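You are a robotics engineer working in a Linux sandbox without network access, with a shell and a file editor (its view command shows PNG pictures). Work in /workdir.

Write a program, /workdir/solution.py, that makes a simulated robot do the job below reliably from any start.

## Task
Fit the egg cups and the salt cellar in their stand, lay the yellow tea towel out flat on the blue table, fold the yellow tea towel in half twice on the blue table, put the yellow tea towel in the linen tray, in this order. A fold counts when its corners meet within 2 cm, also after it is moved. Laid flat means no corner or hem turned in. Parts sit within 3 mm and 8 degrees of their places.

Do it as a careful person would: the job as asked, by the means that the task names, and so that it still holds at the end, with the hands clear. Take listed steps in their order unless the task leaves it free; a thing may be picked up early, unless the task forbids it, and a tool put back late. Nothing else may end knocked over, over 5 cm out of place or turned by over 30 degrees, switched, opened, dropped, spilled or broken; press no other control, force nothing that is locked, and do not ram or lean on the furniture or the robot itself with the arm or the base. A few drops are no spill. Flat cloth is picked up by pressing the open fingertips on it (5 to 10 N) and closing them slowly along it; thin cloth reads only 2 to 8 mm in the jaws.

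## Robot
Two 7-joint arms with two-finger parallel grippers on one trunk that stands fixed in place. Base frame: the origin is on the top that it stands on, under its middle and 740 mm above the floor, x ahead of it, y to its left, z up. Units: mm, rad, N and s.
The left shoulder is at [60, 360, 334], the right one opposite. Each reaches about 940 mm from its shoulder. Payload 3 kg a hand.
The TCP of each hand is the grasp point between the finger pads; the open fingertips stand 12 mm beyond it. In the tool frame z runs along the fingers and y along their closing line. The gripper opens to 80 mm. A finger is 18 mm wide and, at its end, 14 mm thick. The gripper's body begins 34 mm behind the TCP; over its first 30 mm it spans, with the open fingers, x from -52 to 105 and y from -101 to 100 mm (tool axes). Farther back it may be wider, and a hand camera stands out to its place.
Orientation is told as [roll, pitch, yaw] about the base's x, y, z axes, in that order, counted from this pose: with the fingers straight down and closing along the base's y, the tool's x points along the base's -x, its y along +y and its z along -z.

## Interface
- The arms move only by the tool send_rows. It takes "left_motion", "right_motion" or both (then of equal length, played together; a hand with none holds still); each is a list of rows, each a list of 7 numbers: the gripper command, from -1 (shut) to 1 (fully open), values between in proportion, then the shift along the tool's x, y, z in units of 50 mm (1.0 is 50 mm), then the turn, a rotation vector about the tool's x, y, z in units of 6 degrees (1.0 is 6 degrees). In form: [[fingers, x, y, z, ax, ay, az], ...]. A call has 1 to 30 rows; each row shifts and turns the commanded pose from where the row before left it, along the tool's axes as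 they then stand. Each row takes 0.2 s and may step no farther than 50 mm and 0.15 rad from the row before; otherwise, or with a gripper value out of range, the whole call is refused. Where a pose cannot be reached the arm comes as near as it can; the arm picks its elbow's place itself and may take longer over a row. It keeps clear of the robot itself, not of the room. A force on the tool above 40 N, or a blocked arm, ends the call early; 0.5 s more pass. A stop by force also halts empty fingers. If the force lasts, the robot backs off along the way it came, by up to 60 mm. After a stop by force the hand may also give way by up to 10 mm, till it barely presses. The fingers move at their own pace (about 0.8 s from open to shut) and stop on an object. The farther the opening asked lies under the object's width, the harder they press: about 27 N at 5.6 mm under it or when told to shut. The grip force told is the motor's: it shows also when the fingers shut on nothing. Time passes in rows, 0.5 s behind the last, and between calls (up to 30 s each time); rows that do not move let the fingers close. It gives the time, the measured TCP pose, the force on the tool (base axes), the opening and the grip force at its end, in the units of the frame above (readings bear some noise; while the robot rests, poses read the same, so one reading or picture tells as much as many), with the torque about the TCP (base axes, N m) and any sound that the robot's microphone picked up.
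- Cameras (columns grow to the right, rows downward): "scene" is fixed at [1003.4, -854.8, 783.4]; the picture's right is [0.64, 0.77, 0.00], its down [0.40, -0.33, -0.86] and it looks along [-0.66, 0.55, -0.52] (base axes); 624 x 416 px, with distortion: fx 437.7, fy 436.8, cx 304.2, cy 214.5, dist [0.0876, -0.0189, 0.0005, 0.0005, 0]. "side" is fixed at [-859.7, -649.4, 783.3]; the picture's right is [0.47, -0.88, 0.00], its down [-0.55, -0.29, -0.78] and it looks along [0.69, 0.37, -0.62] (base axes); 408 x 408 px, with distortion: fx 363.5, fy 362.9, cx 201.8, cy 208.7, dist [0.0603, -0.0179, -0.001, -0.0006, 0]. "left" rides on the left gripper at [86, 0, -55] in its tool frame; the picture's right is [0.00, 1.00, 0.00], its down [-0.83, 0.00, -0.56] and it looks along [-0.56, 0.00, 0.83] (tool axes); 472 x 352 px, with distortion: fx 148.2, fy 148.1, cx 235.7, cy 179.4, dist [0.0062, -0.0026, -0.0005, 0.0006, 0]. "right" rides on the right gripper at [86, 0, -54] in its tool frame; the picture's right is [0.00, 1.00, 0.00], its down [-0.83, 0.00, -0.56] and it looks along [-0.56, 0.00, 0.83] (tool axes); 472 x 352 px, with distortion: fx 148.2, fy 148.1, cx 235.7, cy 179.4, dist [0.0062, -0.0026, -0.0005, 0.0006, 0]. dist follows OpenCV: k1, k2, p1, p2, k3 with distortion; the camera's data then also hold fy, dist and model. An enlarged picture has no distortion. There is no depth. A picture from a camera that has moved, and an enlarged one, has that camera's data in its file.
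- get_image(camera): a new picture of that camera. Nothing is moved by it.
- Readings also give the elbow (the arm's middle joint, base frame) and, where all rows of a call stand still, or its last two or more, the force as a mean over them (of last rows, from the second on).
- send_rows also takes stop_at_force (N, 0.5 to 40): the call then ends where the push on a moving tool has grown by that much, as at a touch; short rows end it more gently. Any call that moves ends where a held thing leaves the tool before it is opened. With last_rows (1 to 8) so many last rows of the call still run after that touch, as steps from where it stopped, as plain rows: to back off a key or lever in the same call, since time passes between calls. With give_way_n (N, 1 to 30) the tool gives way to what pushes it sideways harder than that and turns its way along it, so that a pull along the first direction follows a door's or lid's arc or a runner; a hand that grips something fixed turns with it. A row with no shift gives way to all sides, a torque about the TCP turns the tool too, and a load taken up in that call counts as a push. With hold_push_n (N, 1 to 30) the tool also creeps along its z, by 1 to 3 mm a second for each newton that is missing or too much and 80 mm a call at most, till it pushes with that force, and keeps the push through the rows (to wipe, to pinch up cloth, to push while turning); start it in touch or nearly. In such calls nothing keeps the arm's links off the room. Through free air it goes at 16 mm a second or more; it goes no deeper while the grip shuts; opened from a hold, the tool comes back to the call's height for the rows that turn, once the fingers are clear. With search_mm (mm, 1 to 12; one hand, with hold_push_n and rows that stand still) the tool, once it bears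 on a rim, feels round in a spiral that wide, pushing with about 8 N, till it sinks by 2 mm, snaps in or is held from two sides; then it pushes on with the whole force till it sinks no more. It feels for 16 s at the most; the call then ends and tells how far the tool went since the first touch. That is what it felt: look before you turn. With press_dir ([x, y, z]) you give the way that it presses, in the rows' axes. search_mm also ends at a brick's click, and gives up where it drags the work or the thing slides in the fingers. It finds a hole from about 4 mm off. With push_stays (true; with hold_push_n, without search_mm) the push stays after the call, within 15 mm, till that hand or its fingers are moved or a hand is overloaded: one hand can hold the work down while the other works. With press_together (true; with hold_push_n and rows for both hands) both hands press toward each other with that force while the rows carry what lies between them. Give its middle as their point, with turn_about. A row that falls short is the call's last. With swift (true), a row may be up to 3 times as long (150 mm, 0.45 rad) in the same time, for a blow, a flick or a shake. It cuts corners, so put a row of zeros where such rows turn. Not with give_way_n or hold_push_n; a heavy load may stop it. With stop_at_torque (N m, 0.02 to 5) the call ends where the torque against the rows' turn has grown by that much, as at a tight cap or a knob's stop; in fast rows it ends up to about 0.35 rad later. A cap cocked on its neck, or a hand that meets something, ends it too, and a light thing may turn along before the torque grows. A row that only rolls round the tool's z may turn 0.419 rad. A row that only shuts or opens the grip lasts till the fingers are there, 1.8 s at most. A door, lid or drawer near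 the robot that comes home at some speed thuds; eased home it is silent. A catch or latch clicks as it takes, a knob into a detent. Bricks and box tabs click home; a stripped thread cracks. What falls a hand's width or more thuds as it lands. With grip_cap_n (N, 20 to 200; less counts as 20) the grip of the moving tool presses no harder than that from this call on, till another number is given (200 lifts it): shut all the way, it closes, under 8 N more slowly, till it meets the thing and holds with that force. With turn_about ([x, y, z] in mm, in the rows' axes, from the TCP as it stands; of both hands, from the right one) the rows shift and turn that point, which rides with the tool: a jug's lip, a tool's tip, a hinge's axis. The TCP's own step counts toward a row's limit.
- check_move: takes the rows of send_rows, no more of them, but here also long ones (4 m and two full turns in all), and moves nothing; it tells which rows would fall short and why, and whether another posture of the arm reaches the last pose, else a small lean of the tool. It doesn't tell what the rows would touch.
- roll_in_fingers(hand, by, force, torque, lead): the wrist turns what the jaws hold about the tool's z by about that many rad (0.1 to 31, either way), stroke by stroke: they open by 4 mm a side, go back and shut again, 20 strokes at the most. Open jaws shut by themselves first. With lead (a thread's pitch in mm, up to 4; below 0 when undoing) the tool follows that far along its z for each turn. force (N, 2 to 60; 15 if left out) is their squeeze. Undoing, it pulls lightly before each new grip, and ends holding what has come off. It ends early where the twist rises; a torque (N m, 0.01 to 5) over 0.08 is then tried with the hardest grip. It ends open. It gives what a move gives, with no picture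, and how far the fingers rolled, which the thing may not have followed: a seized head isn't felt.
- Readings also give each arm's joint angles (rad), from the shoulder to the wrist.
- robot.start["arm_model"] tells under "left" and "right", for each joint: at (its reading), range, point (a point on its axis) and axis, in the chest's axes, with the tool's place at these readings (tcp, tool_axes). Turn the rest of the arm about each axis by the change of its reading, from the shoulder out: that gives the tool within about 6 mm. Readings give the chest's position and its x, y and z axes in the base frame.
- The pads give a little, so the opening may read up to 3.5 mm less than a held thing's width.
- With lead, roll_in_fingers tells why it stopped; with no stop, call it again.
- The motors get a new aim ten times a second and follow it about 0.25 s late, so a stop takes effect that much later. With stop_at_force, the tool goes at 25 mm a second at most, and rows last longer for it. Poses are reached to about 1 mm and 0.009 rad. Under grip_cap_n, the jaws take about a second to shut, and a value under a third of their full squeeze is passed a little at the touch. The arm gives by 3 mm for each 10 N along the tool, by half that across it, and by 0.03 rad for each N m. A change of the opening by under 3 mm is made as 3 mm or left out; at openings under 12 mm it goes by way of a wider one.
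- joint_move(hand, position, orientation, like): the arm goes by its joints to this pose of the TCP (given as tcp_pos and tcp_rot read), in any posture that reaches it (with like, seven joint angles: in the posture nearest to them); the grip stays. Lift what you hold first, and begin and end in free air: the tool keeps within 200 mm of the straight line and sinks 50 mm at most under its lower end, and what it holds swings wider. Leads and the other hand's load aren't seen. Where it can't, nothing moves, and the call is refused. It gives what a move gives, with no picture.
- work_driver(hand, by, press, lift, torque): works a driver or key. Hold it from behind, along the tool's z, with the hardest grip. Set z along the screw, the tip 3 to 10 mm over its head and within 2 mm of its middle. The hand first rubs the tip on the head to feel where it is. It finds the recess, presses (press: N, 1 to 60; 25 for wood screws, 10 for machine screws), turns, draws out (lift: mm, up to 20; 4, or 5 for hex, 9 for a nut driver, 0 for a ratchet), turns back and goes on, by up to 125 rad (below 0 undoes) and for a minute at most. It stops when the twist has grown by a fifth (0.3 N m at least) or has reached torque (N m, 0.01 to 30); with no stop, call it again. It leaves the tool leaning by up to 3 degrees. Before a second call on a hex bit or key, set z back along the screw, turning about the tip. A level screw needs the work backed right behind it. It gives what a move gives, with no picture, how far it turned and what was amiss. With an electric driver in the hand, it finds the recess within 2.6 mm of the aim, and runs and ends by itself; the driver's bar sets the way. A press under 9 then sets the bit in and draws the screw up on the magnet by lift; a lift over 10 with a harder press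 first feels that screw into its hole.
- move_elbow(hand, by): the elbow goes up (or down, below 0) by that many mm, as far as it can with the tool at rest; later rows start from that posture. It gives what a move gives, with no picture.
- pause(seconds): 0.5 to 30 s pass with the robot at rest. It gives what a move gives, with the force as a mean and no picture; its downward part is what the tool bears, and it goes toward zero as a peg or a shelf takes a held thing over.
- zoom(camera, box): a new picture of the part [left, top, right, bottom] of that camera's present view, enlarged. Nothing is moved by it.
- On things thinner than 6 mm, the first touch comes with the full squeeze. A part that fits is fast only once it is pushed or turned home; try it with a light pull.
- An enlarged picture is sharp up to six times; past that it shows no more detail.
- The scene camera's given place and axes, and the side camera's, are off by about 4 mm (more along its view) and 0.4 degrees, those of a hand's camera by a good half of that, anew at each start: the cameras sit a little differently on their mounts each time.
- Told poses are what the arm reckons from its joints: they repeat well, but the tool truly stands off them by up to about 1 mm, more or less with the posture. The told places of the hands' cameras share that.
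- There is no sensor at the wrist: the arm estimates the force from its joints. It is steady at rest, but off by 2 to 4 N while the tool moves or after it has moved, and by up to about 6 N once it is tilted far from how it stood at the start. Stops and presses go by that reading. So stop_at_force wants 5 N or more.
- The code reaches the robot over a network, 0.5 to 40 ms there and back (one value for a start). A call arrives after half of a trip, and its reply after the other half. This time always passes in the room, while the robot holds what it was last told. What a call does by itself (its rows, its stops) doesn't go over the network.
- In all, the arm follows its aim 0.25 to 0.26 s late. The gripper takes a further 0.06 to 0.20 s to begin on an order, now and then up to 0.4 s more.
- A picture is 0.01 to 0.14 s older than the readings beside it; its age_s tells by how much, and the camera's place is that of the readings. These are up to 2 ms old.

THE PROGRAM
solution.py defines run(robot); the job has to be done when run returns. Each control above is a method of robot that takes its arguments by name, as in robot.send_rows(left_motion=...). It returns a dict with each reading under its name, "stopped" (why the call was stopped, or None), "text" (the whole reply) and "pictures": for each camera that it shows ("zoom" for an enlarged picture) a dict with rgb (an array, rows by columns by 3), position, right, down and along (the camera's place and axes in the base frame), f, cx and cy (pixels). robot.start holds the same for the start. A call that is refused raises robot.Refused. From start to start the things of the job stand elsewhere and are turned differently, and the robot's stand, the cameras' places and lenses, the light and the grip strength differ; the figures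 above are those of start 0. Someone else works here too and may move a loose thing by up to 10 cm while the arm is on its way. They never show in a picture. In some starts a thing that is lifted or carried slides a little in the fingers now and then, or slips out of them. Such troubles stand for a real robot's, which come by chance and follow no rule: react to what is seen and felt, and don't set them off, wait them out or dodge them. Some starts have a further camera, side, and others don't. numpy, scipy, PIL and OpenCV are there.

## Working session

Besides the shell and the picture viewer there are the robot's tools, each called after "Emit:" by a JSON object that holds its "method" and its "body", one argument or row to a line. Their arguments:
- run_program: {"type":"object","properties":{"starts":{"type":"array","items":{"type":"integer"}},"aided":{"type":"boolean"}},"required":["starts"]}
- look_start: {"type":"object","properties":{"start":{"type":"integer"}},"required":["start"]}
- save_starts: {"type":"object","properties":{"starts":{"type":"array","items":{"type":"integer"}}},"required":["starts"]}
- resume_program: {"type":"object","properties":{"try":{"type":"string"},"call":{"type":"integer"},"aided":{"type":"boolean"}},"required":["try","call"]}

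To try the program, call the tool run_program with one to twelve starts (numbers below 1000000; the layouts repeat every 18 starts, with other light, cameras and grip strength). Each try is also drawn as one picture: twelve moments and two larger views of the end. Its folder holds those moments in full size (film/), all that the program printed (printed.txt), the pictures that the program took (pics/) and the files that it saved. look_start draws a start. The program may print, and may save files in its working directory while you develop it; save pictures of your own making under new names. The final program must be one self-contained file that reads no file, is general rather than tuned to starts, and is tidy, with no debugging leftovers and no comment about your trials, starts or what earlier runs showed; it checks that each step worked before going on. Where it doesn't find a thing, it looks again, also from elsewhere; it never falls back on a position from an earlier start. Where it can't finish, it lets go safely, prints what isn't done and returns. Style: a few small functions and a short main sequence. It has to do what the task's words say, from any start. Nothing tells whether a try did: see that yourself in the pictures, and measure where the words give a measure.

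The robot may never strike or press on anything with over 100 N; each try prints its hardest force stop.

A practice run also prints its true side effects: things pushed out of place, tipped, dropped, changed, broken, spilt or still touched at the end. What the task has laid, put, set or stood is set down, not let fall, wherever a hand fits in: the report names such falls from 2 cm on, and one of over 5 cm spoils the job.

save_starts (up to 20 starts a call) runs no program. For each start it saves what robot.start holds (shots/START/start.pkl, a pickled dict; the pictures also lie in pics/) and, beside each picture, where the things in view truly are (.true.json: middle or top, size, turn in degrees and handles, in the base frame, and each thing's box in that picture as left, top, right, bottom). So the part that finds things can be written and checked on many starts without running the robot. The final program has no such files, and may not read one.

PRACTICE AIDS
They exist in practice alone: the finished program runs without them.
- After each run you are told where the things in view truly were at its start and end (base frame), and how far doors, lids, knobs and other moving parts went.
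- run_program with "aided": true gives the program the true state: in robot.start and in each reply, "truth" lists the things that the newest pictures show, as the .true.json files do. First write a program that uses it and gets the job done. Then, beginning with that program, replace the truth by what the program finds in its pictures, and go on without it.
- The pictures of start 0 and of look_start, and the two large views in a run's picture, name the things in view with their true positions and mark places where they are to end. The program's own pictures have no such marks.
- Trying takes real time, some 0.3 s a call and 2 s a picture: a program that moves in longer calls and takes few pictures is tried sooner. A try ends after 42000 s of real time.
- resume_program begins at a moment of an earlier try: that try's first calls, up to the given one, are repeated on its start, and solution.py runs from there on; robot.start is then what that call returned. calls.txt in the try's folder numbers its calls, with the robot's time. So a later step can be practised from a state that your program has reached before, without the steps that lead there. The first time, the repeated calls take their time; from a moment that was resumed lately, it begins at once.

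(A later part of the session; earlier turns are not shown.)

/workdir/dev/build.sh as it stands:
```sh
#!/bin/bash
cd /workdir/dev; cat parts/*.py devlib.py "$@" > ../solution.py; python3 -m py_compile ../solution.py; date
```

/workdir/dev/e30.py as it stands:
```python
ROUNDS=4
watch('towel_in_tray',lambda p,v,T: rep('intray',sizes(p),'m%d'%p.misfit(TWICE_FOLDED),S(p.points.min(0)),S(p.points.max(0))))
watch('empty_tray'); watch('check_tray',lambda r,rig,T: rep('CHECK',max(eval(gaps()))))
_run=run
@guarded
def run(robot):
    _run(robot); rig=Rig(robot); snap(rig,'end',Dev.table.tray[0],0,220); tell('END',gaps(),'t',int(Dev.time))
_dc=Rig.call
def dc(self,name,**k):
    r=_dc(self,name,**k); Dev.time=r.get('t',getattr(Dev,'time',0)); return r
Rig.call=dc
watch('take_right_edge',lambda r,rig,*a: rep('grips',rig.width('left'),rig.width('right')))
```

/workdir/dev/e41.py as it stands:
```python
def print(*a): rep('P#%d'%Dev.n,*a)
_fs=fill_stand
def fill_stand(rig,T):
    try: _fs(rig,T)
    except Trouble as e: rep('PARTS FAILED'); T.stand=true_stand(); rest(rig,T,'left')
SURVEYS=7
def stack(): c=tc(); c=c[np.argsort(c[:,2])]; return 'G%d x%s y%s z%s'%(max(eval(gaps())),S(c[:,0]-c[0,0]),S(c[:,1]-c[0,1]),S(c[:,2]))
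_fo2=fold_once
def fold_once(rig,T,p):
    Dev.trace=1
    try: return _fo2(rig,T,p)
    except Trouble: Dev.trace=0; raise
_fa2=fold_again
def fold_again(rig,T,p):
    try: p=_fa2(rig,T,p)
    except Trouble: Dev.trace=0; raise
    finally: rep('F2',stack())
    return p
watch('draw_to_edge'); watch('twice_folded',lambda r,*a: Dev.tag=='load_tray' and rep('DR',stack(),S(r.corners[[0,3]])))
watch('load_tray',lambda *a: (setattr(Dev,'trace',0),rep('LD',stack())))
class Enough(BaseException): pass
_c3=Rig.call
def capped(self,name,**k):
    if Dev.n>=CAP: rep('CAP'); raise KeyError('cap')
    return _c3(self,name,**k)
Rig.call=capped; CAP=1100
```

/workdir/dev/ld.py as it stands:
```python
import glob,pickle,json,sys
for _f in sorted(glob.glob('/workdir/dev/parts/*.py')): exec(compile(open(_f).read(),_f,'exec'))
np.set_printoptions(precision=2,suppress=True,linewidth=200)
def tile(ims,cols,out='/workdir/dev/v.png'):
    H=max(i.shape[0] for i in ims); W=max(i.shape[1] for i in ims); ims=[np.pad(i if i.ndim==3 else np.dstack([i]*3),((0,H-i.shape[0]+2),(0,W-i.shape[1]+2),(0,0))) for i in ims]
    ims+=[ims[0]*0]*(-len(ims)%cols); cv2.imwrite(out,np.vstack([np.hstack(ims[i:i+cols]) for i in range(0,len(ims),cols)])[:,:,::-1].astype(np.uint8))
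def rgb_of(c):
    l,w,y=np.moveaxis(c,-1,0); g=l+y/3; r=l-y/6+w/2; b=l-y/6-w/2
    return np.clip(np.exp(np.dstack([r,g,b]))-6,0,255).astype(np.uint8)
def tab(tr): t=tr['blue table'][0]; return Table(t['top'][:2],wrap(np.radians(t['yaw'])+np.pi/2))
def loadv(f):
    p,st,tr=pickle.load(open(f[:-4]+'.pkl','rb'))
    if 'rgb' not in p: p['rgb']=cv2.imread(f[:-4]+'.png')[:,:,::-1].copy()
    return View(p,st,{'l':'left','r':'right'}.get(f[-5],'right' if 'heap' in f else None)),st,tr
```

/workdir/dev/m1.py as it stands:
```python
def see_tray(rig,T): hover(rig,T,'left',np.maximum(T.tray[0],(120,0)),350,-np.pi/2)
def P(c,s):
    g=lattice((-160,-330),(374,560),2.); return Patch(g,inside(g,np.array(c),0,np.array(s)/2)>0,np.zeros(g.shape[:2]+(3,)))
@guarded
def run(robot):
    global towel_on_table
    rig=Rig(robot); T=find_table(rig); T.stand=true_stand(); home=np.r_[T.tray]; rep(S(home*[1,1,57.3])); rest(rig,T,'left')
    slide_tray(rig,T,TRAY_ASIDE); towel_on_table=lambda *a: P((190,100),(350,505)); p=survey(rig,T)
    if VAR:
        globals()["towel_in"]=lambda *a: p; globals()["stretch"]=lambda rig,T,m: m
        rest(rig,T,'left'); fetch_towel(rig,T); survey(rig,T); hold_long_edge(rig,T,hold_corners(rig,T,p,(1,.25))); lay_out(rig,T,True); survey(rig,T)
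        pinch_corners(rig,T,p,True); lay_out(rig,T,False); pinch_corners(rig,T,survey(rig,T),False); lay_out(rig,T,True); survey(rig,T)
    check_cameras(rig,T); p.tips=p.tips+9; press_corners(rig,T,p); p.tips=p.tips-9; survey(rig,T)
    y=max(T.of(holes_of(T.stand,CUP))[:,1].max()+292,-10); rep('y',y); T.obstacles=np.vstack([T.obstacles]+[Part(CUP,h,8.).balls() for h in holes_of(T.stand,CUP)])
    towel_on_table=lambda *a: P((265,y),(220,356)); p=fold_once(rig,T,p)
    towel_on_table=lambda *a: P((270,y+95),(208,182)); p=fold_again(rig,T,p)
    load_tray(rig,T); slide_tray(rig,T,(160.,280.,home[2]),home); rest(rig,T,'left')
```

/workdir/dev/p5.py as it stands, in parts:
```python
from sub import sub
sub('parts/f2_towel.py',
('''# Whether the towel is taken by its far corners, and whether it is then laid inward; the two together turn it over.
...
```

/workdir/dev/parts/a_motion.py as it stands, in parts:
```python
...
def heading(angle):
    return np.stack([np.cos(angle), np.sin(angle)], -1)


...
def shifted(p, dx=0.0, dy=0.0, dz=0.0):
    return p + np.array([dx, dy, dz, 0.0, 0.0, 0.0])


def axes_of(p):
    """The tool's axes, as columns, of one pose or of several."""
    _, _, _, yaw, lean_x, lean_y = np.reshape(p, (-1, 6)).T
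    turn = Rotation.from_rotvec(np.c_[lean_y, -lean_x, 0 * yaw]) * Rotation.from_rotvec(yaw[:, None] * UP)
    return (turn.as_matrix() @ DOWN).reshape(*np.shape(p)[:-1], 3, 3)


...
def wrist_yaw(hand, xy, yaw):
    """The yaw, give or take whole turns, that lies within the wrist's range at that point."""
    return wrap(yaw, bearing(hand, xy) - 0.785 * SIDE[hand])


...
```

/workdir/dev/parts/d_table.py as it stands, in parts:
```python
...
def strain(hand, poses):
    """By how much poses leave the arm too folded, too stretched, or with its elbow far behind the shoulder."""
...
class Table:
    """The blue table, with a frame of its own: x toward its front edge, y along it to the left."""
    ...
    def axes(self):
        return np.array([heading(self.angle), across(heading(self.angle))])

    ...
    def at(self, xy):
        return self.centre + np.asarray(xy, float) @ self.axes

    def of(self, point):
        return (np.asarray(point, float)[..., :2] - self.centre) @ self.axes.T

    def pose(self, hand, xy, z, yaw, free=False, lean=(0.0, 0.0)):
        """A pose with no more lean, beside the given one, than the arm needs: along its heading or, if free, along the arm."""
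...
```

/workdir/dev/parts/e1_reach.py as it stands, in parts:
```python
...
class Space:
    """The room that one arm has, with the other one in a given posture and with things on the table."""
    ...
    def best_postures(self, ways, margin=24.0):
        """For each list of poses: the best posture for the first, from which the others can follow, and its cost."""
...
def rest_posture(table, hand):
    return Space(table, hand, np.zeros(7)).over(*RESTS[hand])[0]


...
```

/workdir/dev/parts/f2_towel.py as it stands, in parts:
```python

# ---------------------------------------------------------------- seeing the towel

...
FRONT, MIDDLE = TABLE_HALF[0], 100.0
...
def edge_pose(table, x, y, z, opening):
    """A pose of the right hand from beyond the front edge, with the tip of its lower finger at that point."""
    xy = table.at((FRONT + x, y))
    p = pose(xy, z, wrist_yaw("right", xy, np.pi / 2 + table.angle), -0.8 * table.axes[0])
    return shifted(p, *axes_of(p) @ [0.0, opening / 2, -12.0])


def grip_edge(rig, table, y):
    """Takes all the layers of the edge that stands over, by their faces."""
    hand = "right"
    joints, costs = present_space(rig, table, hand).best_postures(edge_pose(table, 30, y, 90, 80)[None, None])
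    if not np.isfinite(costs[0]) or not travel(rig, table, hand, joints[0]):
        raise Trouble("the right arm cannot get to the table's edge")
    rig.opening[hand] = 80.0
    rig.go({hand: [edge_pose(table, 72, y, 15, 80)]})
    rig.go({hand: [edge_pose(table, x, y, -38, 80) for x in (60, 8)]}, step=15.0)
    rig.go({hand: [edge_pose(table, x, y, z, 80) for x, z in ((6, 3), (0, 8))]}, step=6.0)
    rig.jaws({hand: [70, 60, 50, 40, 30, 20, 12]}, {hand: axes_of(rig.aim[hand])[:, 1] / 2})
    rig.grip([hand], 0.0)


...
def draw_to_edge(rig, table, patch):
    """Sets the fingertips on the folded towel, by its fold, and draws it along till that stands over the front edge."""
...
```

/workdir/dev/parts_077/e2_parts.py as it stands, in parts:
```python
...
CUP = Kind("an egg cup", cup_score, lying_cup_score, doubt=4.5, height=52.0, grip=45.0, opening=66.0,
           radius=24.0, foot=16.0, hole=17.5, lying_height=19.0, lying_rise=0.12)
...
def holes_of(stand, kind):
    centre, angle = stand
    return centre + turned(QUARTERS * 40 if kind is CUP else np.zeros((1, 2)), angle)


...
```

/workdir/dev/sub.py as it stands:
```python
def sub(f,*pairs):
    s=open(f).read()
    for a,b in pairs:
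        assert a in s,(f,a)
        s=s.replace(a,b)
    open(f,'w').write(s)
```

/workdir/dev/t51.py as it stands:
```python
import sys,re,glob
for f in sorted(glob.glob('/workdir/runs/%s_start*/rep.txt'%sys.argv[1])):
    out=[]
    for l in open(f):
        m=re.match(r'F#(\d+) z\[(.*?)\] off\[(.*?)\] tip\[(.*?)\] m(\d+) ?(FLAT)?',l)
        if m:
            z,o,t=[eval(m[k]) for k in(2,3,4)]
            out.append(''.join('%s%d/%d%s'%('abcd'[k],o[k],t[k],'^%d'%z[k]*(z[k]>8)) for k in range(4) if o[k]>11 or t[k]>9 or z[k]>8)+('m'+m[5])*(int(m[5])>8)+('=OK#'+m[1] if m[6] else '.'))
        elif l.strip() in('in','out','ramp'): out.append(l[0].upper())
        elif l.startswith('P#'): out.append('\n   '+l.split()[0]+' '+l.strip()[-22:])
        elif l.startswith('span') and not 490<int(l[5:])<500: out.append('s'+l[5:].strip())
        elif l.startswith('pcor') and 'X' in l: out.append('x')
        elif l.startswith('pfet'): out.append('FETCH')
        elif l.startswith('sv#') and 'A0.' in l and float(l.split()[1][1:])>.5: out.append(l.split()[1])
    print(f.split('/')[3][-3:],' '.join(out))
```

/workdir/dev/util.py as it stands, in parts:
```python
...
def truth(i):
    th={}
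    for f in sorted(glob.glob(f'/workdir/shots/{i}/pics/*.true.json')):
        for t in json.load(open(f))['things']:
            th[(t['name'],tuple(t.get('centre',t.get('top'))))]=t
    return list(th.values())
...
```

```bash
cd /workdir/dev; python3 - <<'E'
from sub import sub
sub('m1.py',('def P(c,s):','def P(c,s,a=0):'),('np.array(c),0,np','np.array(c),a,np'),
('P((265,y),(220,356))','P((255,y+15),(256,355),.11)'),
('''P((270,y+95),(208,182)); p=fold_again(rig,T,p)
''','''P((243,y+103),(256,180),.11); p=fold_again(rig,T,p); draw_to_edge(rig,T,p); towel_on_table=lambda *a: P((280,y+105),(256,180),.13)
'''))
E
./build.sh cupdev.py clothdev.py m1.py; for s in 2 0 3; do timeout 280 python3 mock.py $s 1 2>&1 | tail -12 | cut -c1-200; echo; done; grep -n "gap\|clear" mock.py | head
```

```text
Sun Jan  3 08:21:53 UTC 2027
tray #201 [152,471,1]
UNREACHABLE 176 grip_edge right [428.0 32.0] [52.0 1.6 -0.8 -0.0]
UNREACHABLE 177 grip_edge right [425.0 32.0] [38.8 1.6 -0.8 -0.0]
UNREACHABLE 177 grip_edge right [422.0 32.0] [25.6 1.6 -0.8 -0.0]
UNREACHABLE 177 grip_edge right [419.0 32.0] [12.3 1.6 -0.8 -0.0]
UNREACHABLE 177 grip_edge right [416.0 32.0] [-0.9 1.6 -0.8 -0.0]
t 246.0

tray #202 [44,366,-6]
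t 249.0

tray #201 [49,377,-6]
t 249.0

27:                g=G['gap'](*[G['arm_balls'](h,s.st[h+'_joint angles']) for h in G['HANDS']]); m=min(G['gap'](G['arm_balls'](h,s.st[h+'_joint angles']),G['MAST_BALLS']) for h in G['HANDS'])
```

```bash
cd /workdir/dev; cat > t53.py <<'E'
from ld import *
import util
T=Table((210,-100),0)
def ep(x,y,z,skew,lean=.8):
    xy=T.at((FRONT+x,y)); p=pose(xy,z,wrist_yaw('right',xy,np.pi/2+T.angle-skew),-lean*heading(T.angle-skew)); return shifted(p,*axes_of(p)@[0,40,-12.])
sp=Space(T,'right',rest_posture(T,'left'))
for y in(30,60,92):
  for skew,lean in((0,.8),(.15,.8),(.3,.8),(0,.7),(.15,.7)):
    out=[]
    for z in(15,-38):
        xs=np.arange(20,100,3); P=np.array([[ep(x,y,z,skew,lean)] for x in xs]); j,c=sp.best_postures(P,1.)
        out.append(xs[np.isfinite(c)].max(initial=0))
    print(y,skew,lean,out,int(strain('right',ep(56,y,10,skew,lean))))
for L in(2,4,6,8,11,13,16,17):
    t={t['name']:t for t in util.truth(L)}['egg cup stand']; print(L,int(max(T.of(holes_of((np.array(t['centre'][:2]),np.radians(t['yaw'])),CUP))[:,1].max()+292,-10)),end='; ')
E
python3 t53.py
```

```text
30 0 0.8 [np.int64(68), np.int64(59)] 31
30 0.15 0.8 [np.int64(80), np.int64(71)] 21
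30 0.3 0.8 [np.int64(92), np.int64(83)] 8
30 0 0.7 [np.int64(92), np.int64(86)] 8
30 0.15 0.7 [np.int64(98), np.int64(95)] 0
60 0 0.8 [np.int64(56), np.int64(47)] 43
60 0.15 0.8 [np.int64(68), np.int64(59)] 31
60 0.3 0.8 [np.int64(83), np.int64(74)] 18
60 0 0.7 [np.int64(80), np.int64(74)] 20
60 0.15 0.7 [np.int64(92), np.int64(83)] 10
92 0 0.8 [np.int64(41), np.int64(32)] 56
92 0.15 0.8 [np.int64(56), np.int64(47)] 43
92 0.3 0.8 [np.int64(71), np.int64(62)] 29
92 0 0.7 [np.int64(68), np.int64(59)] 33
92 0.15 0.7 [np.int64(77), np.int64(68)] 23
2 -10; 4 -10; 6 -7; 8 4; 11 -10; 13 -10; 16 -10; 17 -10; 
```

```bash
cd /workdir/dev; python3 - <<'E'
from sub import sub
sub('parts/f2_towel.py',('-0.8 * table.axes[0])','-0.74 * table.axes[0])'),('(table, 72, y, 15, 80)','(table, 64, y, 15, 80)'),('x, y, -38, 80) for x in (60, 8)','x, y, -36, 80) for x in (53, 8)'))
E
./build.sh cupdev.py clothdev.py m1.py; timeout 280 python3 mock.py 8 1 2>&1 | tail -5 | cut -c1-200; ./build.sh cupdev.py clothdev.py trace.py e41.py e30.py
```

```text
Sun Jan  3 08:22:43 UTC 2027
tray #199 [103,309,-8]
t 247.0
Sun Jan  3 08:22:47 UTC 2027
```

Emit:
{"method": "run_program", "body": {
  "starts": [192,193,194,195,196,197,198,199,200,201,203,208],
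  "aided": true
}}

```text
start 192: the program ran to its end; ended at 2076 s after 1106 calls; force stops 0; side effects: drying towel is still touched; picture: runs/079_start192/film.png
truly, at the start (base frame, mm): egg cup stand middle [220.0, -279.0, 8.0], turned 60.0 degrees; banded egg cup middle [34.0, -93.0, 26.0], turned 39.0 degrees; banded egg cup middle [209.0, -93.0, 26.0], turned -24.0 degrees; banded egg cup middle [92.0, -166.0, 26.0], turned 179.0 degrees; banded egg cup middle [84.0, 71.0, 26.0], turned 58.0 degrees; blue salt cellar middle [267.0, -131.0, 35.0], turned 145.0 degrees; yellow tea towel middle [-384.0, -439.0, 23.0], its own corners [[-229.0, -394.0, 1.0], [-332.0, -426.0, 1.0], [-415.0, -410.0, 33.0], [-363.0, -575.0, 1.0]], 21% lying open; blue table top [290.0, 205.0, 0.0], turned -135.0 degrees; linen tray inside top [583.0, 343.0, 5.0], turned -126.0 degrees
truly, at the end (base frame, mm): egg cup stand middle [257.0, -262.0, 8.0], turned 60.0 degrees; banded egg cup middle [272.0, -316.0, 34.0], turned -135.0 degrees; banded egg cup middle [379.0, 212.0, 19.0], turned -114.0 degrees; banded egg cup middle [203.0, -277.0, 34.0], turned -163.0 degrees; banded egg cup middle [117.0, 39.0, 20.0], turned 21.0 degrees; blue salt cellar middle [146.0, 52.0, 14.0], turned -168.0 degrees; yellow tea towel middle [487.0, 146.0, 8.0], its own corners [[772.0, 230.0, 9.0], [531.0, 440.0, 1.0], [194.0, 80.0, 1.0], [417.0, -120.0, 30.0]], 88% lying open; blue table top [290.0, 205.0, 0.0], turned -135.0 degrees; linen tray inside top [784.0, 439.0, 5.0], turned -135.0 degrees; linen tray middle [784.0, 439.0, 15.0], turned 45.0 degrees

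start 193: the program ran to its end; ended at 876 s after 530 calls; force stops 2, the hardest at 57 N; side effects: none; picture: runs/079_start193/film.png
truly, at the start (base frame, mm): egg cup stand middle [510.0, -509.0, 8.0], turned -167.0 degrees; banded egg cup middle [175.0, -594.0, 26.0], turned 159.0 degrees; banded egg cup middle [462.0, -260.0, 26.0], turned 62.0 degrees; banded egg cup middle [235.0, -393.0, 26.0], turned 125.0 degrees; banded egg cup middle [363.0, -316.0, 26.0], turned 142.0 degrees; blue salt cellar middle [332.0, -459.0, 35.0], turned -106.0 degrees; yellow tea towel middle [178.0, -908.0, 21.0], its own corners [[310.0, -830.0, 1.0], [237.0, -905.0, 1.0], [114.0, -849.0, 3.0], [222.0, -1005.0, 12.0]], 21% lying open; blue table top [210.0, -100.0, 0.0], turned -90.0 degrees; linen tray inside top [366.0, 241.0, 5.0], turned -113.0 degrees
truly, at the end (base frame, mm): egg cup stand middle [510.0, -510.0, 8.0], turned -166.0 degrees; banded egg cup middle [559.0, -539.0, 34.0], turned 69.0 degrees; banded egg cup middle [482.0, -559.0, 34.0], turned 11.0 degrees; banded egg cup middle [541.0, -462.0, 34.0], turned -115.0 degrees; banded egg cup middle [463.0, -480.0, 34.0], turned -8.0 degrees; blue salt cellar middle [510.0, -510.0, 43.0], turned 74.0 degrees; yellow tea towel middle [364.0, 252.0, 9.0], its own corners [[221.0, 209.0, 6.0], [217.0, 232.0, 10.0], [217.0, 234.0, 6.0], [229.0, 209.0, 8.0]], 26% lying open; blue table top [210.0, -100.0, 0.0], turned -90.0 degrees; linen tray inside top [354.0, 248.0, 5.0], turned -113.0 degrees; linen tray middle [354.0, 248.0, 15.0], turned 67.0 degrees

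start 194: the program ran to its end; ended at 1052 s after 620 calls; force stops 0; side effects: none; picture: runs/079_start194/film.png
truly, at the start (base frame, mm): egg cup stand middle [163.0, -253.0, 8.0], turned -125.0 degrees; banded egg cup middle [288.0, -32.0, 26.0], turned -55.0 degrees; banded egg cup middle [89.0, -93.0, 26.0], turned -158.0 degrees; banded egg cup middle [394.0, -46.0, 26.0], turned 6.0 degrees; banded egg cup middle [182.0, -29.0, 26.0], turned 96.0 degrees; blue salt cellar middle [267.0, -172.0, 35.0], turned -117.0 degrees; yellow tea towel middle [-315.0, -339.0, 22.0], its own corners [[-151.0, -333.0, 1.0], [-260.0, -350.0, 1.0], [-354.0, -285.0, 61.0], [-396.0, -459.0, 1.0]], 27% lying open; blue table top [290.0, 205.0, 0.0], turned -135.0 degrees; linen tray inside top [599.0, 414.0, 5.0], turned -135.0 degrees
truly, at the end (base frame, mm): egg cup stand middle [194.0, -227.0, 8.0], turned -121.0 degrees; banded egg cup middle [182.0, -172.0, 34.0], turned -54.0 degrees; banded egg cup middle [140.0, -241.0, 34.0], turned -53.0 degrees; banded egg cup middle [250.0, -214.0, 34.0], turned -73.0 degrees; banded egg cup middle [209.0, -282.0, 34.0], turned 168.0 degrees; blue salt cellar middle [214.0, -194.0, 30.0], turned -37.0 degrees; yellow tea towel middle [389.0, 149.0, 8.0], its own corners [[433.0, -134.0, 1.0], [205.0, 95.0, 1.0], [447.0, 270.0, 41.0], [460.0, 140.0, 18.0]], 40% lying open; blue table top [290.0, 205.0, 0.0], turned -135.0 degrees; linen tray inside top [595.0, 422.0, 5.0], turned -135.0 degrees; linen tray middle [595.0, 422.0, 15.0], turned 45.0 degrees

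start 195: the program ran to its end; ended at 1451 s after 863 calls; force stops 10, the hardest at 65 N; side effects: none; picture: runs/079_start195/film.png
truly, at the start (base frame, mm): egg cup stand middle [229.0, -333.0, 8.0], turned -137.0 degrees; banded egg cup middle [286.0, -151.0, 26.0], turned -118.0 degrees; banded egg cup middle [176.0, -215.0, 26.0], turned -69.0 degrees; banded egg cup middle [39.0, -206.0, 26.0], turned -26.0 degrees; banded egg cup middle [118.0, -86.0, 26.0], turned 120.0 degrees; blue salt cellar middle [236.0, -97.0, 35.0], turned -122.0 degrees; yellow tea towel middle [-356.0, -396.0, 19.0], its own corners [[-192.0, -381.0, 1.0], [-316.0, -413.0, 1.0], [-401.0, -326.0, 28.0], [-402.0, -518.0, 1.0]], 25% lying open; blue table top [290.0, 134.0, 0.0], turned -135.0 degrees; linen tray inside top [634.0, 391.0, 5.0], turned -118.0 degrees
truly, at the end (base frame, mm): egg cup stand middle [269.0, -328.0, 8.0], turned -136.0 degrees; banded egg cup middle [268.0, -384.0, 34.0], turned -27.0 degrees; banded egg cup middle [213.0, -327.0, 34.0], turned -25.0 degrees; banded egg cup middle [270.0, -272.0, 34.0], turned -12.0 degrees; banded egg cup middle [325.0, -330.0, 34.0], turned -122.0 degrees; blue salt cellar middle [269.0, -328.0, 43.0], turned -167.0 degrees; yellow tea towel middle [474.0, -46.0, 2.0], its own corners [[458.0, -251.0, -15.0], [676.0, 21.0, 1.0], [678.0, 24.0, 2.0], [482.0, -231.0, 6.0]], 51% lying open; blue table top [290.0, 134.0, 0.0], turned -135.0 degrees; linen tray inside top [632.0, 404.0, 5.0], turned -118.0 degrees; linen tray middle [632.0, 404.0, 15.0], turned 62.0 degrees

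start 196: the program ran to its end; ended at 1182 s after 742 calls; force stops 6, the hardest at 56 N; side effects: none; picture: runs/079_start196/film.png
truly, at the start (base frame, mm): egg cup stand middle [461.0, -503.0, 8.0], turned 31.0 degrees; banded egg cup middle [311.0, -471.0, 26.0], turned 83.0 degrees; banded egg cup middle [411.0, -274.0, 26.0], turned 111.0 degrees; banded egg cup middle [423.0, -354.0, 26.0], turned 3.0 degrees; banded egg cup middle [283.0, -612.0, 26.0], turned -121.0 degrees; blue salt cellar middle [233.0, -483.0, 35.0], turned 138.0 degrees; yellow tea towel middle [137.0, -923.0, 20.0], its own corners [[226.0, -788.0, 1.0], [184.0, -901.0, 1.0], [105.0, -944.0, 56.0], [217.0, -1034.0, 1.0]], 24% lying open; blue table top [210.0, -100.0, 0.0], turned -90.0 degrees; linen tray inside top [308.0, 264.0, 5.0], turned -93.0 degrees; plastic plant pot middle [-85.0, -910.0, 60.0], turned -90.0 degrees; succulent middle [-85.0, -570.0, 53.0], turned 160.0 degrees
truly, at the end (base frame, mm): egg cup stand middle [462.0, -503.0, 8.0], turned 31.0 degrees; banded egg cup middle [407.0, -490.0, 34.0], turned -173.0 degrees; banded egg cup middle [517.0, -516.0, 34.0], turned 81.0 degrees; banded egg cup middle [476.0, -448.0, 34.0], turned 48.0 degrees; banded egg cup middle [448.0, -557.0, 34.0], turned -77.0 degrees; blue salt cellar middle [462.0, -502.0, 43.0], turned 152.0 degrees; yellow tea towel middle [306.0, 270.0, 9.0], its own corners [[173.0, 210.0, 6.0], [176.0, 206.0, 10.0], [172.0, 201.0, 8.0], [174.0, 203.0, 7.0]], 26% lying open; blue table top [210.0, -100.0, 0.0], turned -90.0 degrees; linen tray inside top [309.0, 273.0, 5.0], turned -94.0 degrees; linen tray middle [309.0, 273.0, 15.0], turned 86.0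 degrees

start 197: the program ran to its end; ended at 1053 s after 638 calls; force stops 0; side effects: none; picture: runs/079_start197/film.png
truly, at the start (base frame, mm): egg cup stand middle [476.0, -464.0, 8.0], turned -90.0 degrees; banded egg cup middle [506.0, -339.0, 26.0], turned -14.0 degrees; banded egg cup middle [367.0, -621.0, 26.0], turned 52.0 degrees; banded egg cup middle [314.0, -390.0, 26.0], turned -150.0 degrees; banded egg cup middle [307.0, -513.0, 26.0], turned 140.0 degrees; blue salt cellar middle [437.0, -288.0, 35.0], turned 122.0 degrees; yellow tea towel middle [177.0, -988.0, 21.0], its own corners [[272.0, -851.0, 1.0], [219.0, -975.0, 1.0], [109.0, -975.0, 14.0], [237.0, -988.0, 6.0]], 19% lying open; blue table top [210.0, -100.0, 0.0], turned -90.0 degrees; linen tray inside top [372.0, 280.0, 5.0], turned -65.0 degrees
truly, at the end (base frame, mm): egg cup stand middle [476.0, -464.0, 8.0], turned -90.0 degrees; banded egg cup middle [437.0, -425.0, 34.0], turned -29.0 degrees; banded egg cup middle [517.0, -425.0, 34.0], turned 97.0 degrees; banded egg cup middle [437.0, -504.0, 34.0], turned 45.0 degrees; banded egg cup middle [517.0, -504.0, 34.0], turned 96.0 degrees; blue salt cellar middle [476.0, -464.0, 43.0], turned 92.0 degrees; yellow tea towel middle [360.0, 283.0, 9.0], its own corners [[278.0, 162.0, 17.0], [270.0, 167.0, 8.0], [274.0, 160.0, 9.0], [277.0, 158.0, 9.0]], 26% lying open; blue table top [210.0, -100.0, 0.0], turned -90.0 degrees; linen tray inside top [364.0, 285.0, 5.0], turned -65.0 degrees; linen tray middle [364.0, 285.0, 15.0], turned 115.0 degrees

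start 198: the program ran to its end; ended at 1634 s after 990 calls; force stops 11, the hardest at 66 N; side effects: none; picture: runs/079_start198/film.png
truly, at the start (base frame, mm): egg cup stand middle [225.0, -326.0, 8.0], turned -30.0 degrees; banded egg cup middle [159.0, -10.0, 26.0], turned -59.0 degrees; banded egg cup middle [192.0, -157.0, 26.0], turned -21.0 degrees; banded egg cup middle [43.0, -106.0, 26.0], turned 57.0 degrees; banded egg cup middle [66.0, -198.0, 26.0], turned 20.0 degrees; blue salt cellar middle [386.0, -87.0, 35.0], turned 143.0 degrees; yellow tea towel middle [-385.0, -485.0, 20.0], its own corners [[-231.0, -452.0, 1.0], [-343.0, -502.0, 1.0], [-403.0, -473.0, 42.0], [-399.0, -640.0, 1.0]], 25% lying open; blue table top [290.0, 134.0, 0.0], turned -135.0 degrees; linen tray inside top [587.0, 361.0, 5.0], turned -141.0 degrees; linen tray middle [587.0, 361.0, 15.0], turned 39.0 degrees
truly, at the end (base frame, mm): egg cup stand middle [266.0, -319.0, 8.0], turned -30.0 degrees; banded egg cup middle [322.0, -305.0, 34.0], turned 0.0 degrees; banded egg cup middle [212.0, -333.0, 34.0], turned -20.0 degrees; banded egg cup middle [281.0, -374.0, 34.0], turned 117.0 degrees; banded egg cup middle [251.0, -264.0, 34.0], turned 21.0 degrees; blue salt cellar middle [266.0, -320.0, 43.0], turned 98.0 degrees; yellow tea towel middle [592.0, 363.0, 8.0], its own corners [[452.0, 417.0, 6.0], [457.0, 402.0, 18.0], [449.0, 403.0, 14.0], [450.0, 410.0, 13.0]], 26% lying open; blue table top [290.0, 134.0, 0.0], turned -135.0 degrees; linen tray inside top [590.0, 368.0, 5.0], turned -141.0 degrees; linen tray middle [590.0, 368.0, 15.0], turned 39.0 degrees

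start 199: the program ran to its end; ended at 2022 s after 1112 calls; force stops 4, the hardest at 60 N; side effects: none; picture: runs/079_start199/film.png
truly, at the start (base frame, mm): egg cup stand middle [152.0, -247.0, 8.0], turned 134.0 degrees; banded egg cup middle [134.0, -64.0, 26.0], turned 173.0 degrees; banded egg cup middle [257.0, -70.0, 26.0], turned 146.0 degrees; banded egg cup middle [-112.0, -57.0, 26.0], turned 88.0 degrees; banded egg cup middle [199.0, -130.0, 26.0], turned -33.0 degrees; blue salt cellar middle [321.0, -13.0, 35.0], turned 46.0 degrees; yellow tea towel middle [-373.0, -388.0, 23.0], its own corners [[-220.0, -369.0, 1.0], [-332.0, -409.0, 1.0], [-423.0, -331.0, 35.0], [-418.0, -529.0, 1.0]], 22% lying open; blue table top [290.0, 205.0, 0.0], turned -135.0 degrees; linen tray inside top [610.0, 409.0, 5.0], turned -145.0 degrees
truly, at the end (base frame, mm): egg cup stand middle [177.0, -229.0, 8.0], turned 141.0 degrees; banded egg cup middle [137.0, -67.0, 26.0], turned 173.0 degrees; banded egg cup middle [257.0, -70.0, 26.0], turned 146.0 degrees; banded egg cup middle [-112.0, -57.0, 26.0], turned 88.0 degrees; banded egg cup middle [297.0, 203.0, 19.0], turned 37.0 degrees; blue salt cellar middle [211.0, -13.0, 14.0], turned 14.0 degrees; yellow tea towel middle [486.0, 190.0, 13.0], its own corners [[630.0, 232.0, 7.0], [500.0, 98.0, 1.0], [543.0, 47.0, 8.0], [626.0, 237.0, 9.0]], 24% lying open; blue table top [290.0, 205.0, 0.0], turned -135.0 degrees; linen tray inside top [777.0, 441.0, 5.0], turned -135.0 degrees; linen tray middle [777.0, 441.0, 15.0], turned 45.0 degrees

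start 200: the program ran to its end; ended at 744 s after 453 calls; force stops 1, the hardest at 60 N; side effects: none; picture: runs/079_start200/film.png
truly, at the start (base frame, mm): egg cup stand middle [474.0, -502.0, 8.0], turned 95.0 degrees; banded egg cup middle [326.0, -532.0, 26.0], turned 41.0 degrees; banded egg cup middle [531.0, -319.0, 26.0], turned 13.0 degrees; banded egg cup middle [199.0, -373.0, 26.0], turned -37.0 degrees; banded egg cup middle [390.0, -382.0, 26.0], turned -21.0 degrees; blue salt cellar middle [168.0, -447.0, 35.0], turned 1.0 degrees; yellow tea towel middle [144.0, -906.0, 22.0], its own corners [[250.0, -788.0, 1.0], [199.0, -888.0, 1.0], [-10.0, -908.0, 1.0], [239.0, -1020.0, 1.0]], 25% lying open; blue table top [210.0, -100.0, 0.0], turned -90.0 degrees; linen tray inside top [361.0, 365.0, 5.0], turned -89.0 degrees; plastic plant pot middle [-85.0, -910.0, 60.0], turned -90.0 degrees; succulent middle [-85.0, -570.0, 53.0], turned 160.0 degrees
truly, at the end (base frame, mm): egg cup stand middle [474.0, -502.0, 8.0], turned 95.0 degrees; banded egg cup middle [438.0, -545.0, 34.0], turned 41.0 degrees; banded egg cup middle [510.0, -459.0, 34.0], turned -18.0 degrees; banded egg cup middle [517.0, -538.0, 34.0], turned -45.0 degrees; banded egg cup middle [432.0, -465.0, 34.0], turned -21.0 degrees; blue salt cellar middle [474.0, -501.0, 43.0], turned -16.0 degrees; yellow tea towel middle [358.0, 366.0, 8.0], its own corners [[229.0, 290.0, 6.0], [243.0, 289.0, 21.0], [239.0, 280.0, 13.0], [235.0, 283.0, 10.0]], 26% lying open; blue table top [210.0, -100.0, 0.0], turned -90.0 degrees; linen tray inside top [359.0, 372.0, 5.0], turned -90.0 degrees; linen tray middle [359.0, 372.0, 15.0], turned 90.0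 degrees

start 201: the program ran to its end; ended at 1873 s after 1123 calls; force stops 2, the hardest at 56 N; side effects: none; picture: runs/079_start201/film.png
truly, at the start (base frame, mm): egg cup stand middle [196.0, -264.0, 8.0], turned -122.0 degrees; banded egg cup middle [80.0, -86.0, 26.0], turned -86.0 degrees; banded egg cup middle [395.0, -122.0, 26.0], turned -156.0 degrees; banded egg cup middle [12.0, -182.0, 26.0], turned -101.0 degrees; banded egg cup middle [59.0, 126.0, 26.0], turned -52.0 degrees; blue salt cellar middle [435.0, -20.0, 35.0], turned 14.0 degrees; yellow tea towel middle [-367.0, -291.0, 21.0], its own corners [[-206.0, -278.0, 1.0], [-303.0, -321.0, 1.0], [-397.0, -253.0, 31.0], [-420.0, -398.0, 1.0]], 22% lying open; blue table top [290.0, 205.0, 0.0], turned -135.0 degrees; linen tray inside top [590.0, 429.0, 5.0], turned -141.0 degrees
truly, at the end (base frame, mm): egg cup stand middle [230.0, -242.0, 8.0], turned -122.0 degrees; banded egg cup middle [244.0, -298.0, 34.0], turned -41.0 degrees; banded egg cup middle [175.0, -255.0, 34.0], turned -127.0 degrees; banded egg cup middle [219.0, -187.0, 34.0], turned -131.0 degrees; banded egg cup middle [285.0, -230.0, 34.0], turned 38.0 degrees; blue salt cellar middle [230.0, -242.0, 43.0], turned 29.0 degrees; yellow tea towel middle [497.0, 166.0, 2.0], its own corners [[507.0, 421.0, 1.0], [751.0, 172.0, 3.0], [444.0, -137.0, 4.0], [206.0, 112.0, 11.0]], 93% lying open; blue table top [290.0, 205.0, 0.0], turned -135.0 degrees; linen tray inside top [775.0, 441.0, 5.0], turned -135.0 degrees; linen tray middle [775.0, 441.0, 15.0], turned 45.0 degrees

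start 203: the program ran to its end; ended at 1924 s after 1107 calls; force stops 8, the hardest at 54 N; side effects: drying towel is still touched; picture: runs/079_start203/film.png
truly, at the start (base frame, mm): egg cup stand middle [236.0, -296.0, 8.0], turned -54.0 degrees; banded egg cup middle [-79.0, -190.0, 26.0], turned 78.0 degrees; banded egg cup middle [120.0, -208.0, 26.0], turned -65.0 degrees; banded egg cup middle [291.0, -156.0, 26.0], turned 69.0 degrees; banded egg cup middle [9.0, -153.0, 26.0], turned 153.0 degrees; blue salt cellar middle [151.0, 100.0, 35.0], turned -172.0 degrees; yellow tea towel middle [-337.0, -369.0, 19.0], its own corners [[-174.0, -391.0, 1.0], [-298.0, -404.0, 1.0], [-361.0, -320.0, 13.0], [-448.0, -516.0, 1.0]], 27% lying open; blue table top [290.0, 134.0, 0.0], turned -135.0 degrees; linen tray inside top [637.0, 301.0, 5.0], turned -150.0 degrees
truly, at the end (base frame, mm): egg cup stand middle [254.0, -290.0, 8.0], turned -54.0 degrees; banded egg cup middle [311.0, -299.0, 34.0], turned -12.0 degrees; banded egg cup middle [247.0, -347.0, 34.0], turned -140.0 degrees; banded egg cup middle [199.0, -281.0, 34.0], turned 129.0 degrees; banded egg cup middle [264.0, -234.0, 34.0], turned -176.0 degrees; blue salt cellar middle [254.0, -291.0, 43.0], turned 98.0 degrees; yellow tea towel middle [481.0, 72.0, 1.0], its own corners [[179.0, -2.0, 12.0], [436.0, -204.0, 1.0], [784.0, 143.0, 1.0], [527.0, 378.0, 1.0]], 99% lying open; blue table top [290.0, 134.0, 0.0], turned -135.0 degrees; linen tray inside top [772.0, 372.0, 5.0], turned -135.0 degrees; linen tray middle [772.0, 372.0, 15.0], turned 45.0 degrees

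start 208: the program ran to its end; ended at 923 s after 516 calls; force stops 3, the hardest at 65 N; side effects: none; picture: runs/079_start208/film.png
truly, at the start (base frame, mm): egg cup stand middle [160.0, -250.0, 8.0], turned 47.0 degrees; banded egg cup middle [-108.0, -133.0, 26.0], turned 114.0 degrees; banded egg cup middle [86.0, -160.0, 26.0], turned 95.0 degrees; banded egg cup middle [428.0, -80.0, 26.0], turned 52.0 degrees; banded egg cup middle [191.0, -75.0, 26.0], turned -9.0 degrees; blue salt cellar middle [294.0, -83.0, 35.0], turned 135.0 degrees; yellow tea towel middle [-357.0, -312.0, 21.0], its own corners [[-200.0, -310.0, 1.0], [-322.0, -307.0, 1.0], [-404.0, -232.0, 22.0], [-388.0, -346.0, 19.0]], 23% lying open; blue table top [290.0, 205.0, 0.0], turned -135.0 degrees; linen tray inside top [653.0, 393.0, 5.0], turned -137.0 degrees
truly, at the end (base frame, mm): egg cup stand middle [184.0, -216.0, 8.0], turned 42.0 degrees; banded egg cup middle [186.0, -159.0, 34.0], turned 24.0 degrees; banded egg cup middle [182.0, -273.0, 34.0], turned 50.0 degrees; banded egg cup middle [241.0, -219.0, 34.0], turned 22.0 degrees; banded egg cup middle [128.0, -213.0, 34.0], turned 52.0 degrees; blue salt cellar middle [184.0, -216.0, 43.0], turned -165.0 degrees; yellow tea towel middle [617.0, 389.0, 10.0], its own corners [[482.0, 401.0, 47.0], [482.0, 422.0, 7.0], [483.0, 420.0, 8.0], [483.0, 399.0, 49.0]], 26% lying open; blue table top [290.0, 205.0, 0.0], turned -135.0 degrees; linen tray inside top [648.0, 393.0, 5.0], turned -137.0 degrees; linen tray middle [648.0, 393.0, 15.0], turned 43.0 degrees
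```

```bash
cd /workdir/dev; for s in 192 193 194 195 196 197 198 199 200 201 203 208; do echo -n "$s: "; grep -E '^(F2|DR|LD|FOLD1|grips|intray|P#.*towel,|PARTS|CAP|EXC|END|CHECK|ptak .X|P#.*not done)' ../runs/079_start$s/rep.txt | sed 's/Beginning again with the towel, because //; s/the towel //' | cut -c1-88 | tr '\n' '|'; echo; echo; done
```

```text
192: PARTS FAILED|FOLD1 [26,30]|P#559 the first fold is not true|P#642 does not lie flat|CAP|CAP|EXC #1100 KeyError('cap') ['run', 'g', 'slide_tray', 'rest', 'move', 'dc', 'capped']|

193: FOLD1 [10,17]|grips 2.5 3.1|F2 G14 x[0,-2,1,-3] y[0,-8,-12,-13] z[1,1,2,6]|DR G14 x[0,-3,1,-3] y[0,-10,-13,-13] z[1,1,2,6] [[136,178],[160,-1]]|grips 4.7 5.0|LD G28 x[0,-21,-3,-20] y[0,-14,7,-13] z[6,6,8,10]|intray [182,255,178,260] m3 [-126,-84] [144,110]|CHECK 28|intray [177,256,185,261] m4 [-114,-102] [151,97]|CHECK 28|END #522 0.26 top 25 [8,24,4,28] [8,4,24,28,25,26] t 876|

194: P#301 does not lie flat|P#382 does not lie flat|P#498 the hands do not hold the long edge of the towel|P#586 does not lie flat|P#603 The job is not done: is not folded and in the tray|END #608 0.4 top 41 [276,323,301,133] [276,301,323,133,406,259] t 1051|

195: P#230 a corner of cannot be picked up|FOLD1 [3,9]|P#348 the first fold is not true|FOLD1 [5,7]|P#565 the first fold is not true|FOLD1 [4,38]|P#842 the first fold is not true|P#858 The job is not done: is not folded and in the tray|END #863 0.51 top 19 [38,349,4,322] [38,4,349,322,353,318] t 1450|

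196: P#333 a corner of cannot be picked up|FOLD1 [6,8]|grips 2.6 3.0|F2 G11 x[0,10,4,4] y[0,5,-2,2] z[1,2,2,5]|DR G11 x[0,-4,-8,-2] y[0,-9,-7,-5] z[-7,-6,-5,3] [[144,184],[162,10]]|grips 3.7 7.0|LD G11 x[0,8,11,7] y[0,1,-1,2] z[6,6,8,10]|intray [184,259,185,262] m4 [-142,-89] [124,102]|CHECK 11|intray [178,259,175,269] m8 [-137,-106] [144,92]|CHECK 9|END #740 0.26 top 21 [7,6,7,3] [7,7,6,3,9,5] t 1181|

197: P#199 slipped out of the fingers|P#289 does not lie flat|FOLD1 [5,8]|grips 2.5 3.4|F2 G16 x[0,0,4,-8] y[0,5,0,4] z[2,3,8,15]|DR G14 x[0,-1,5,-4] y[0,4,2,2] z[1,2,4,14] [[126,179],[140,4]]|grips 5.8 6.1|LD G13 x[0,8,11,9] y[0,1,3,6] z[8,9,9,16]|intray [185,258,182,258] m3 [-140,-88] [126,106]|CHECK 13|intray [180,264,179,275] m11 [-140,-102] [144,94]|P#628 The job is not done: does not lie folded within the tray|END #633 0.26 top 23 [9,13,8,4] [9,8,13,4,9,11] t 1052|

198: P#619 does not lie flat|P#734 does not lie flat|FOLD1 [10,18]|grips 1.9 3.3|F2 G14 x[0,1,-1,-9] y[0,-1,5,6] z[1,7,8,10]|DR G11 x[0,2,-1,-4] y[0,-2,5,2] z[0,4,6,10] [[141,185],[163,11]]|grips 3.7 5.3|LD G19 x[0,11,6,5] y[0,10,4,15] z[6,13,13,17]|intray [184,256,178,261] m3 [-134,-88] [138,100]|CHECK 19|intray [181,257,178,261] m3 [-126,-94] [138,88]|CHECK 20|END #988 0.26 top 24 [10,20,9,7] [10,9,20,7,16,12] t 1634|

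199: PARTS FAILED|P#397 stopped in row 3 (right hand): the force on the tool passed its limit at 44 N (the|P#798 does not lie flat|intray [37,333,31,336] m84 [-164,-178] [182,-138]|FOLD1 [3,26]|P#1014 the first fold is not true|CAP|CAP|EXC #1100 KeyError('cap') ['run', 'g', 'slide_tray', 'rest', 'g', 'travel', '<genexpr>',|

200: FOLD1 [9,20]|grips 1.9 3.2|F2 G17 x[0,0,3,-4] y[0,-1,5,-2] z[1,3,5,17]|DR G20 x[0,1,3,3] y[0,-1,5,-1] z[-7,-6,-5,13] [[147,175],[163,-1]]|grips 4.2 6.7|LD G20 x[0,7,11,2] y[0,6,11,14] z[6,9,12,20]|intray [181,257,174,261] m3 [-140,-90] [132,92]|CHECK 20|intray [178,257,179,267] m6 [-128,-100] [152,85]|CHECK 21|END #453 0.26 top 22 [10,21,13,6] [10,13,21,6,16,15] t 744|

201: FOLD1 [7,12]|ptak lX|F2 G360 x[0,1,-43,-42] y[0,-6,352,346] z[-6,-3,1,11]|P#425 a hand cannot get to its place|P#620 two corners of cannot be got|P#799 the hands do not hold the long edge of the towel|CAP|CAP|EXC #1100 KeyError('cap') ['run', 'g', 'slide_tray', 'rest', 'g', 'travel', '<genexpr>',|

203: P#685 does not lie flat|CAP|CAP|EXC #1100 KeyError('cap') ['run', 'g', 'slide_tray', 'rest', 'g', 'travel', '<genexpr>',|

208: P#240 the hands do not hold the long edge of the towel|FOLD1 [4,8]|grips 2.1 2.7|F2 G21 x[0,16,-2,6] y[0,-5,5,3] z[2,4,5,6]|DR G20 x[0,-3,4,16] y[0,4,4,-2] z[1,2,3,4] [[119,175],[157,-14]]|grips 3.0 4.5|LD G41 x[0,1,24,29] y[0,3,10,12] z[8,9,30,35]|intray [183,253,187,256] m5 [-142,-107] [130,91]|CHECK 41|intray [157,252,183,260] m13 [-150,-119] [140,73]|P#503 The job is not done: does not lie folded within the tray|END #508 0.26 top 49 [3,45,2,46] [3,2,45,46,43,48] t 923|
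```

```bash
cd /workdir/dev; python3 t51.py 079 | grep -v "not in the fingers *$" | cut -c1-620
```

```text
192 
   P#224 no longer where it was FETCH s579 s447 I a37/12b11/13d21/13m40. s488 O a19/10b30/12d14/18^17m27. s486 O a46/12b19/3d14/16^16m26. s481 I a28/13^25d16/9m15. R d17/8m15. O c10/11d7/6^16. R d5/6^12=OK#532 
   P#559 first fold is not true s580 s431 I A0.80 
   P#642 owel does not lie flat A0.80 s580 s448 I a18/14b14/7d24/9^27m31. s487 O a30/12b16/4m22. s481 O a30/12b17/2c19/13m20. s482 I a17/8^19b18/11^14d14/9m18. R a12/17^20b12/8^12d5/12m19. O a8/7^15b7/9^12c7/5^14d21/13^20m14. R a5/4^10b6/5^9c6/4^14d12/6^18m14. s490 O a5/6^10b9/8^12c2/7^13d10/10^18m13. R a5/6^9b9/8^12c3/6^9d10/8^18m12. s488 I a24/12^21d7/18^31m19. O c18/12m10. R c33/18m9. I m9. R a20/9d16/14. x O c19/19m10. R m10.
193 
   P#31  is not in the fingers FETCH s519 s549 A0.56 s580 s487 I a6/7^12b4/5^13=OK#383
194 
   P#179 no longer where it was FETCH s580 s453 I 
   P#301 owel does not lie flat s580 s447 I 
   P#382 owel does not lie flat s580 s436 I a30/8b89/7d5/6^12m51. s412 
   P#498 long edge of the towel s564 s428 I 
   P#586 owel does not lie flat 
   P#603 folded and in the tray
195 FETCH 
   P#230 el cannot be picked up s571 I a5/5^16c7/11. 
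   P#348 first fold is not true s407 s580 I d10/11^15. x O c9/10d9/7^14. R d6/6^11=OK#537 
   P#565 first fold is not true s413 s382 s535 A0.59 s580 s480 I a6/10d9/9^14. O b16/13c8/2^15d11/8^15m10. R b14/8c12/5^16d6/6^9=OK#819 
   P#842 first fold is not true 
   P#858 folded and in the tray
196 FETCH s508 A0.53 s580 
   P#333 el cannot be picked up s562 s458 I a21/13b4/5^9c16/15d50/20m60. O a15/14b13/9^13c15/15d9/4^9. R b16/12c33/18d7/3^9. I a17/13d5/3^12. R a28/18d6/3^12. x x s487 O =OK#615
197 
   P#30  is not in the fingers FETCH 
   P#199 ped out of the fingers s580 s437 I A0.78 
   P#289 owel does not lie flat A0.78 s405 A0.56 s580 I a45/18b12/15d25/2^15m21. O a10/3^13c3/3^12=OK#510 
   P#628 folded within the tray
198 FETCH s580 s439 I a36/8^24b32/11d10/14^18m39. x a35/12^30b31/10d9/15^18m38. s463 O a31/2b40/7d10/11^17m21. s454 O a34/5b31/3d10/9^18m27. s464 I a43/9b35/4d8/13m27. s470 O a28/4^15b34/4c10/11d13/9^21m17. R a28/6^15b34/4c25/13d5/6^12m16. s467 O a30/3^15b33/3c30/9d8/5^14m27. s452 I a36/4^19b36/3d30/11^11m29. s470 O a37/3b30/3d14/16^15m18. R a36/3b31/4d6/10m18. s465 O a36/3b25/5d6/8^9m18. R a36/4b25/5d7/8^9m18. s459 I a37/5^20b37/2d10/7^19m17. R a35/8^14b37/3d2/4^12m18. s467 O a35/2^14b39/5c8/11d6/4^12m17. R a35/4^14b37/5c19/17d6/3^12m18. 
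   P#619 owel does not lie flat a36/5^14b37/5c19/18d6/4^12m18. a36/5^14b38/5c19/17d7/4^12m18. x s448 O a35/3^15b35/2c24/6d8/5^12m31. s450 O a36/5^15b28/6^13c32/8^10d9/5^12m37. s460 I A0.77 
   P#734 owel does not lie flat A0.77 s580 s481 I a27/10^21d18/3m19. O a8/8^12d11/6^18=OK#852
199 
   P#38 no longer where it was 
   P#74 annot get to its place 
   P#109 annot get to its place 
   P#141 annot get to its place 
   P#174 annot get to its place 
   P#207 annot get to its place 
   P#246 annot get to its place FETCH s548 s580 
   P#397 s now the measured one s552 s462 I a10/16^10c46/22^19d27/5^25m37. s481 O a10/9^10c15/13^22d17/14m22. s482 O a10/8^10c17/4d4/10m30. s479 I a27/4c10/11d48/30^25m30. x s489 O a6/4^9b27/8c15/15d3/2^9m24. O a6/6^9b37/12c11/11d6/7^10m27. I a43/12c13/12d20/7m27. O a14/11^11b14/11c19/17^10d1/4^9m14. R a11/10m13. O b17/9c18/13m13. R a10/10b23/8. I a22/8d22/20m16. O a10/6^12b9/13m13. R a10/6^12m12. 
   P#798 owel does not lie flat a11/5^12d8/10m12. a11/5^12m12. O a10/6^12c13/12d9/11m19. s488 O a9/6^12b10/10d8/10m12. R a9/5^11b22/6d8/10m10. I a35/13c11/8^13d26/7m18. R a17/7c8/9^9d25/8m16. x O a33/15^15b20/11. R a14/9^19b25/8=OK#991 A0.51 
   P#1014 first fold is not true s387
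200 
   P#79 heir way to an egg cup FETCH s580 s455 I a15/5d10/5^32m17. O a8/10^14b8/10. R a4/7^9c20/9=OK#314
201 
   P#63 heir way to an egg cup FETCH s580 I a21/5d20/2m18. x s490 O a5/6^14c13/12d9/5^11. R a5/6^12c35/18d7/7^9. s487 I a7/9^12=OK#378 
   P#425 annot get to its place s419 
   P#620 he towel cannot be got s458 s580 s298 
   P#799 long edge of the towel s579 s439 I a28/14^17b37/4d20/16^16m37. s468 O a32/5b35/11d17/12^16m21. s448 O a31/1b34/10c9/5^12d17/12^16m24. s447 I a40/10b33/7d11/19^37m29. s459 O a30/7^10b40/5c15/10d9/5^11m21. s457 O a30/7^10b37/4c25/25^27d9/5^11m19. s437 I a45/10^15b34/4d14/15^11m23. s468 O a38/8b32/9d14/14^11m18.
203 
   P#129 no longer where it was FETCH s580 s463 I a14/19^41b9/12d22/17^19m39. x x x a30/5^42c12/14d21/18^19m36. s466 I b20/5d23/21^18m14. s485 O b22/5d16/13^17m15. R b22/5d8/7^13m16. x s485 I a15/13d11/21^17m11. x s489 O b48/25d18/19^25m11. O a38/3b47/16d17/17^24m40. I a76/14b9/16^16d18/7^13m37. O a7/8^9b1/3^11c16/16d18/8^21. R a6/9^9b1/4^10c32/16d11/4^14. I a9/11b61/12d8/4^12m46. O 
   P#685 owel does not lie flat s580 s472 I a18/17b34/30c7/11d6/6^18m35. x O a18/20c35/4d8/3^17m14. O a10/11^10c39/7d7/4^15m19. I a36/16^22b9/11^10d44/7m25. O b11/13c11/10d20/21^16. O b23/7d20/22^16m17. I a32/12^11b5/17c14/12^12d17/5m22. x O a6/9^13c15/17d13/6^18m12. R d8/2^13. I a14/13d5/3^14. R a21/16d5/2^14. O b12/14c22/16d6/2^12.
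208 FETCH s572 s418 
   P#240 long edge of the towel s511 A0.53 s580 s480 I a8/8^16=OK#366 
   P#503 folded within the tray
```

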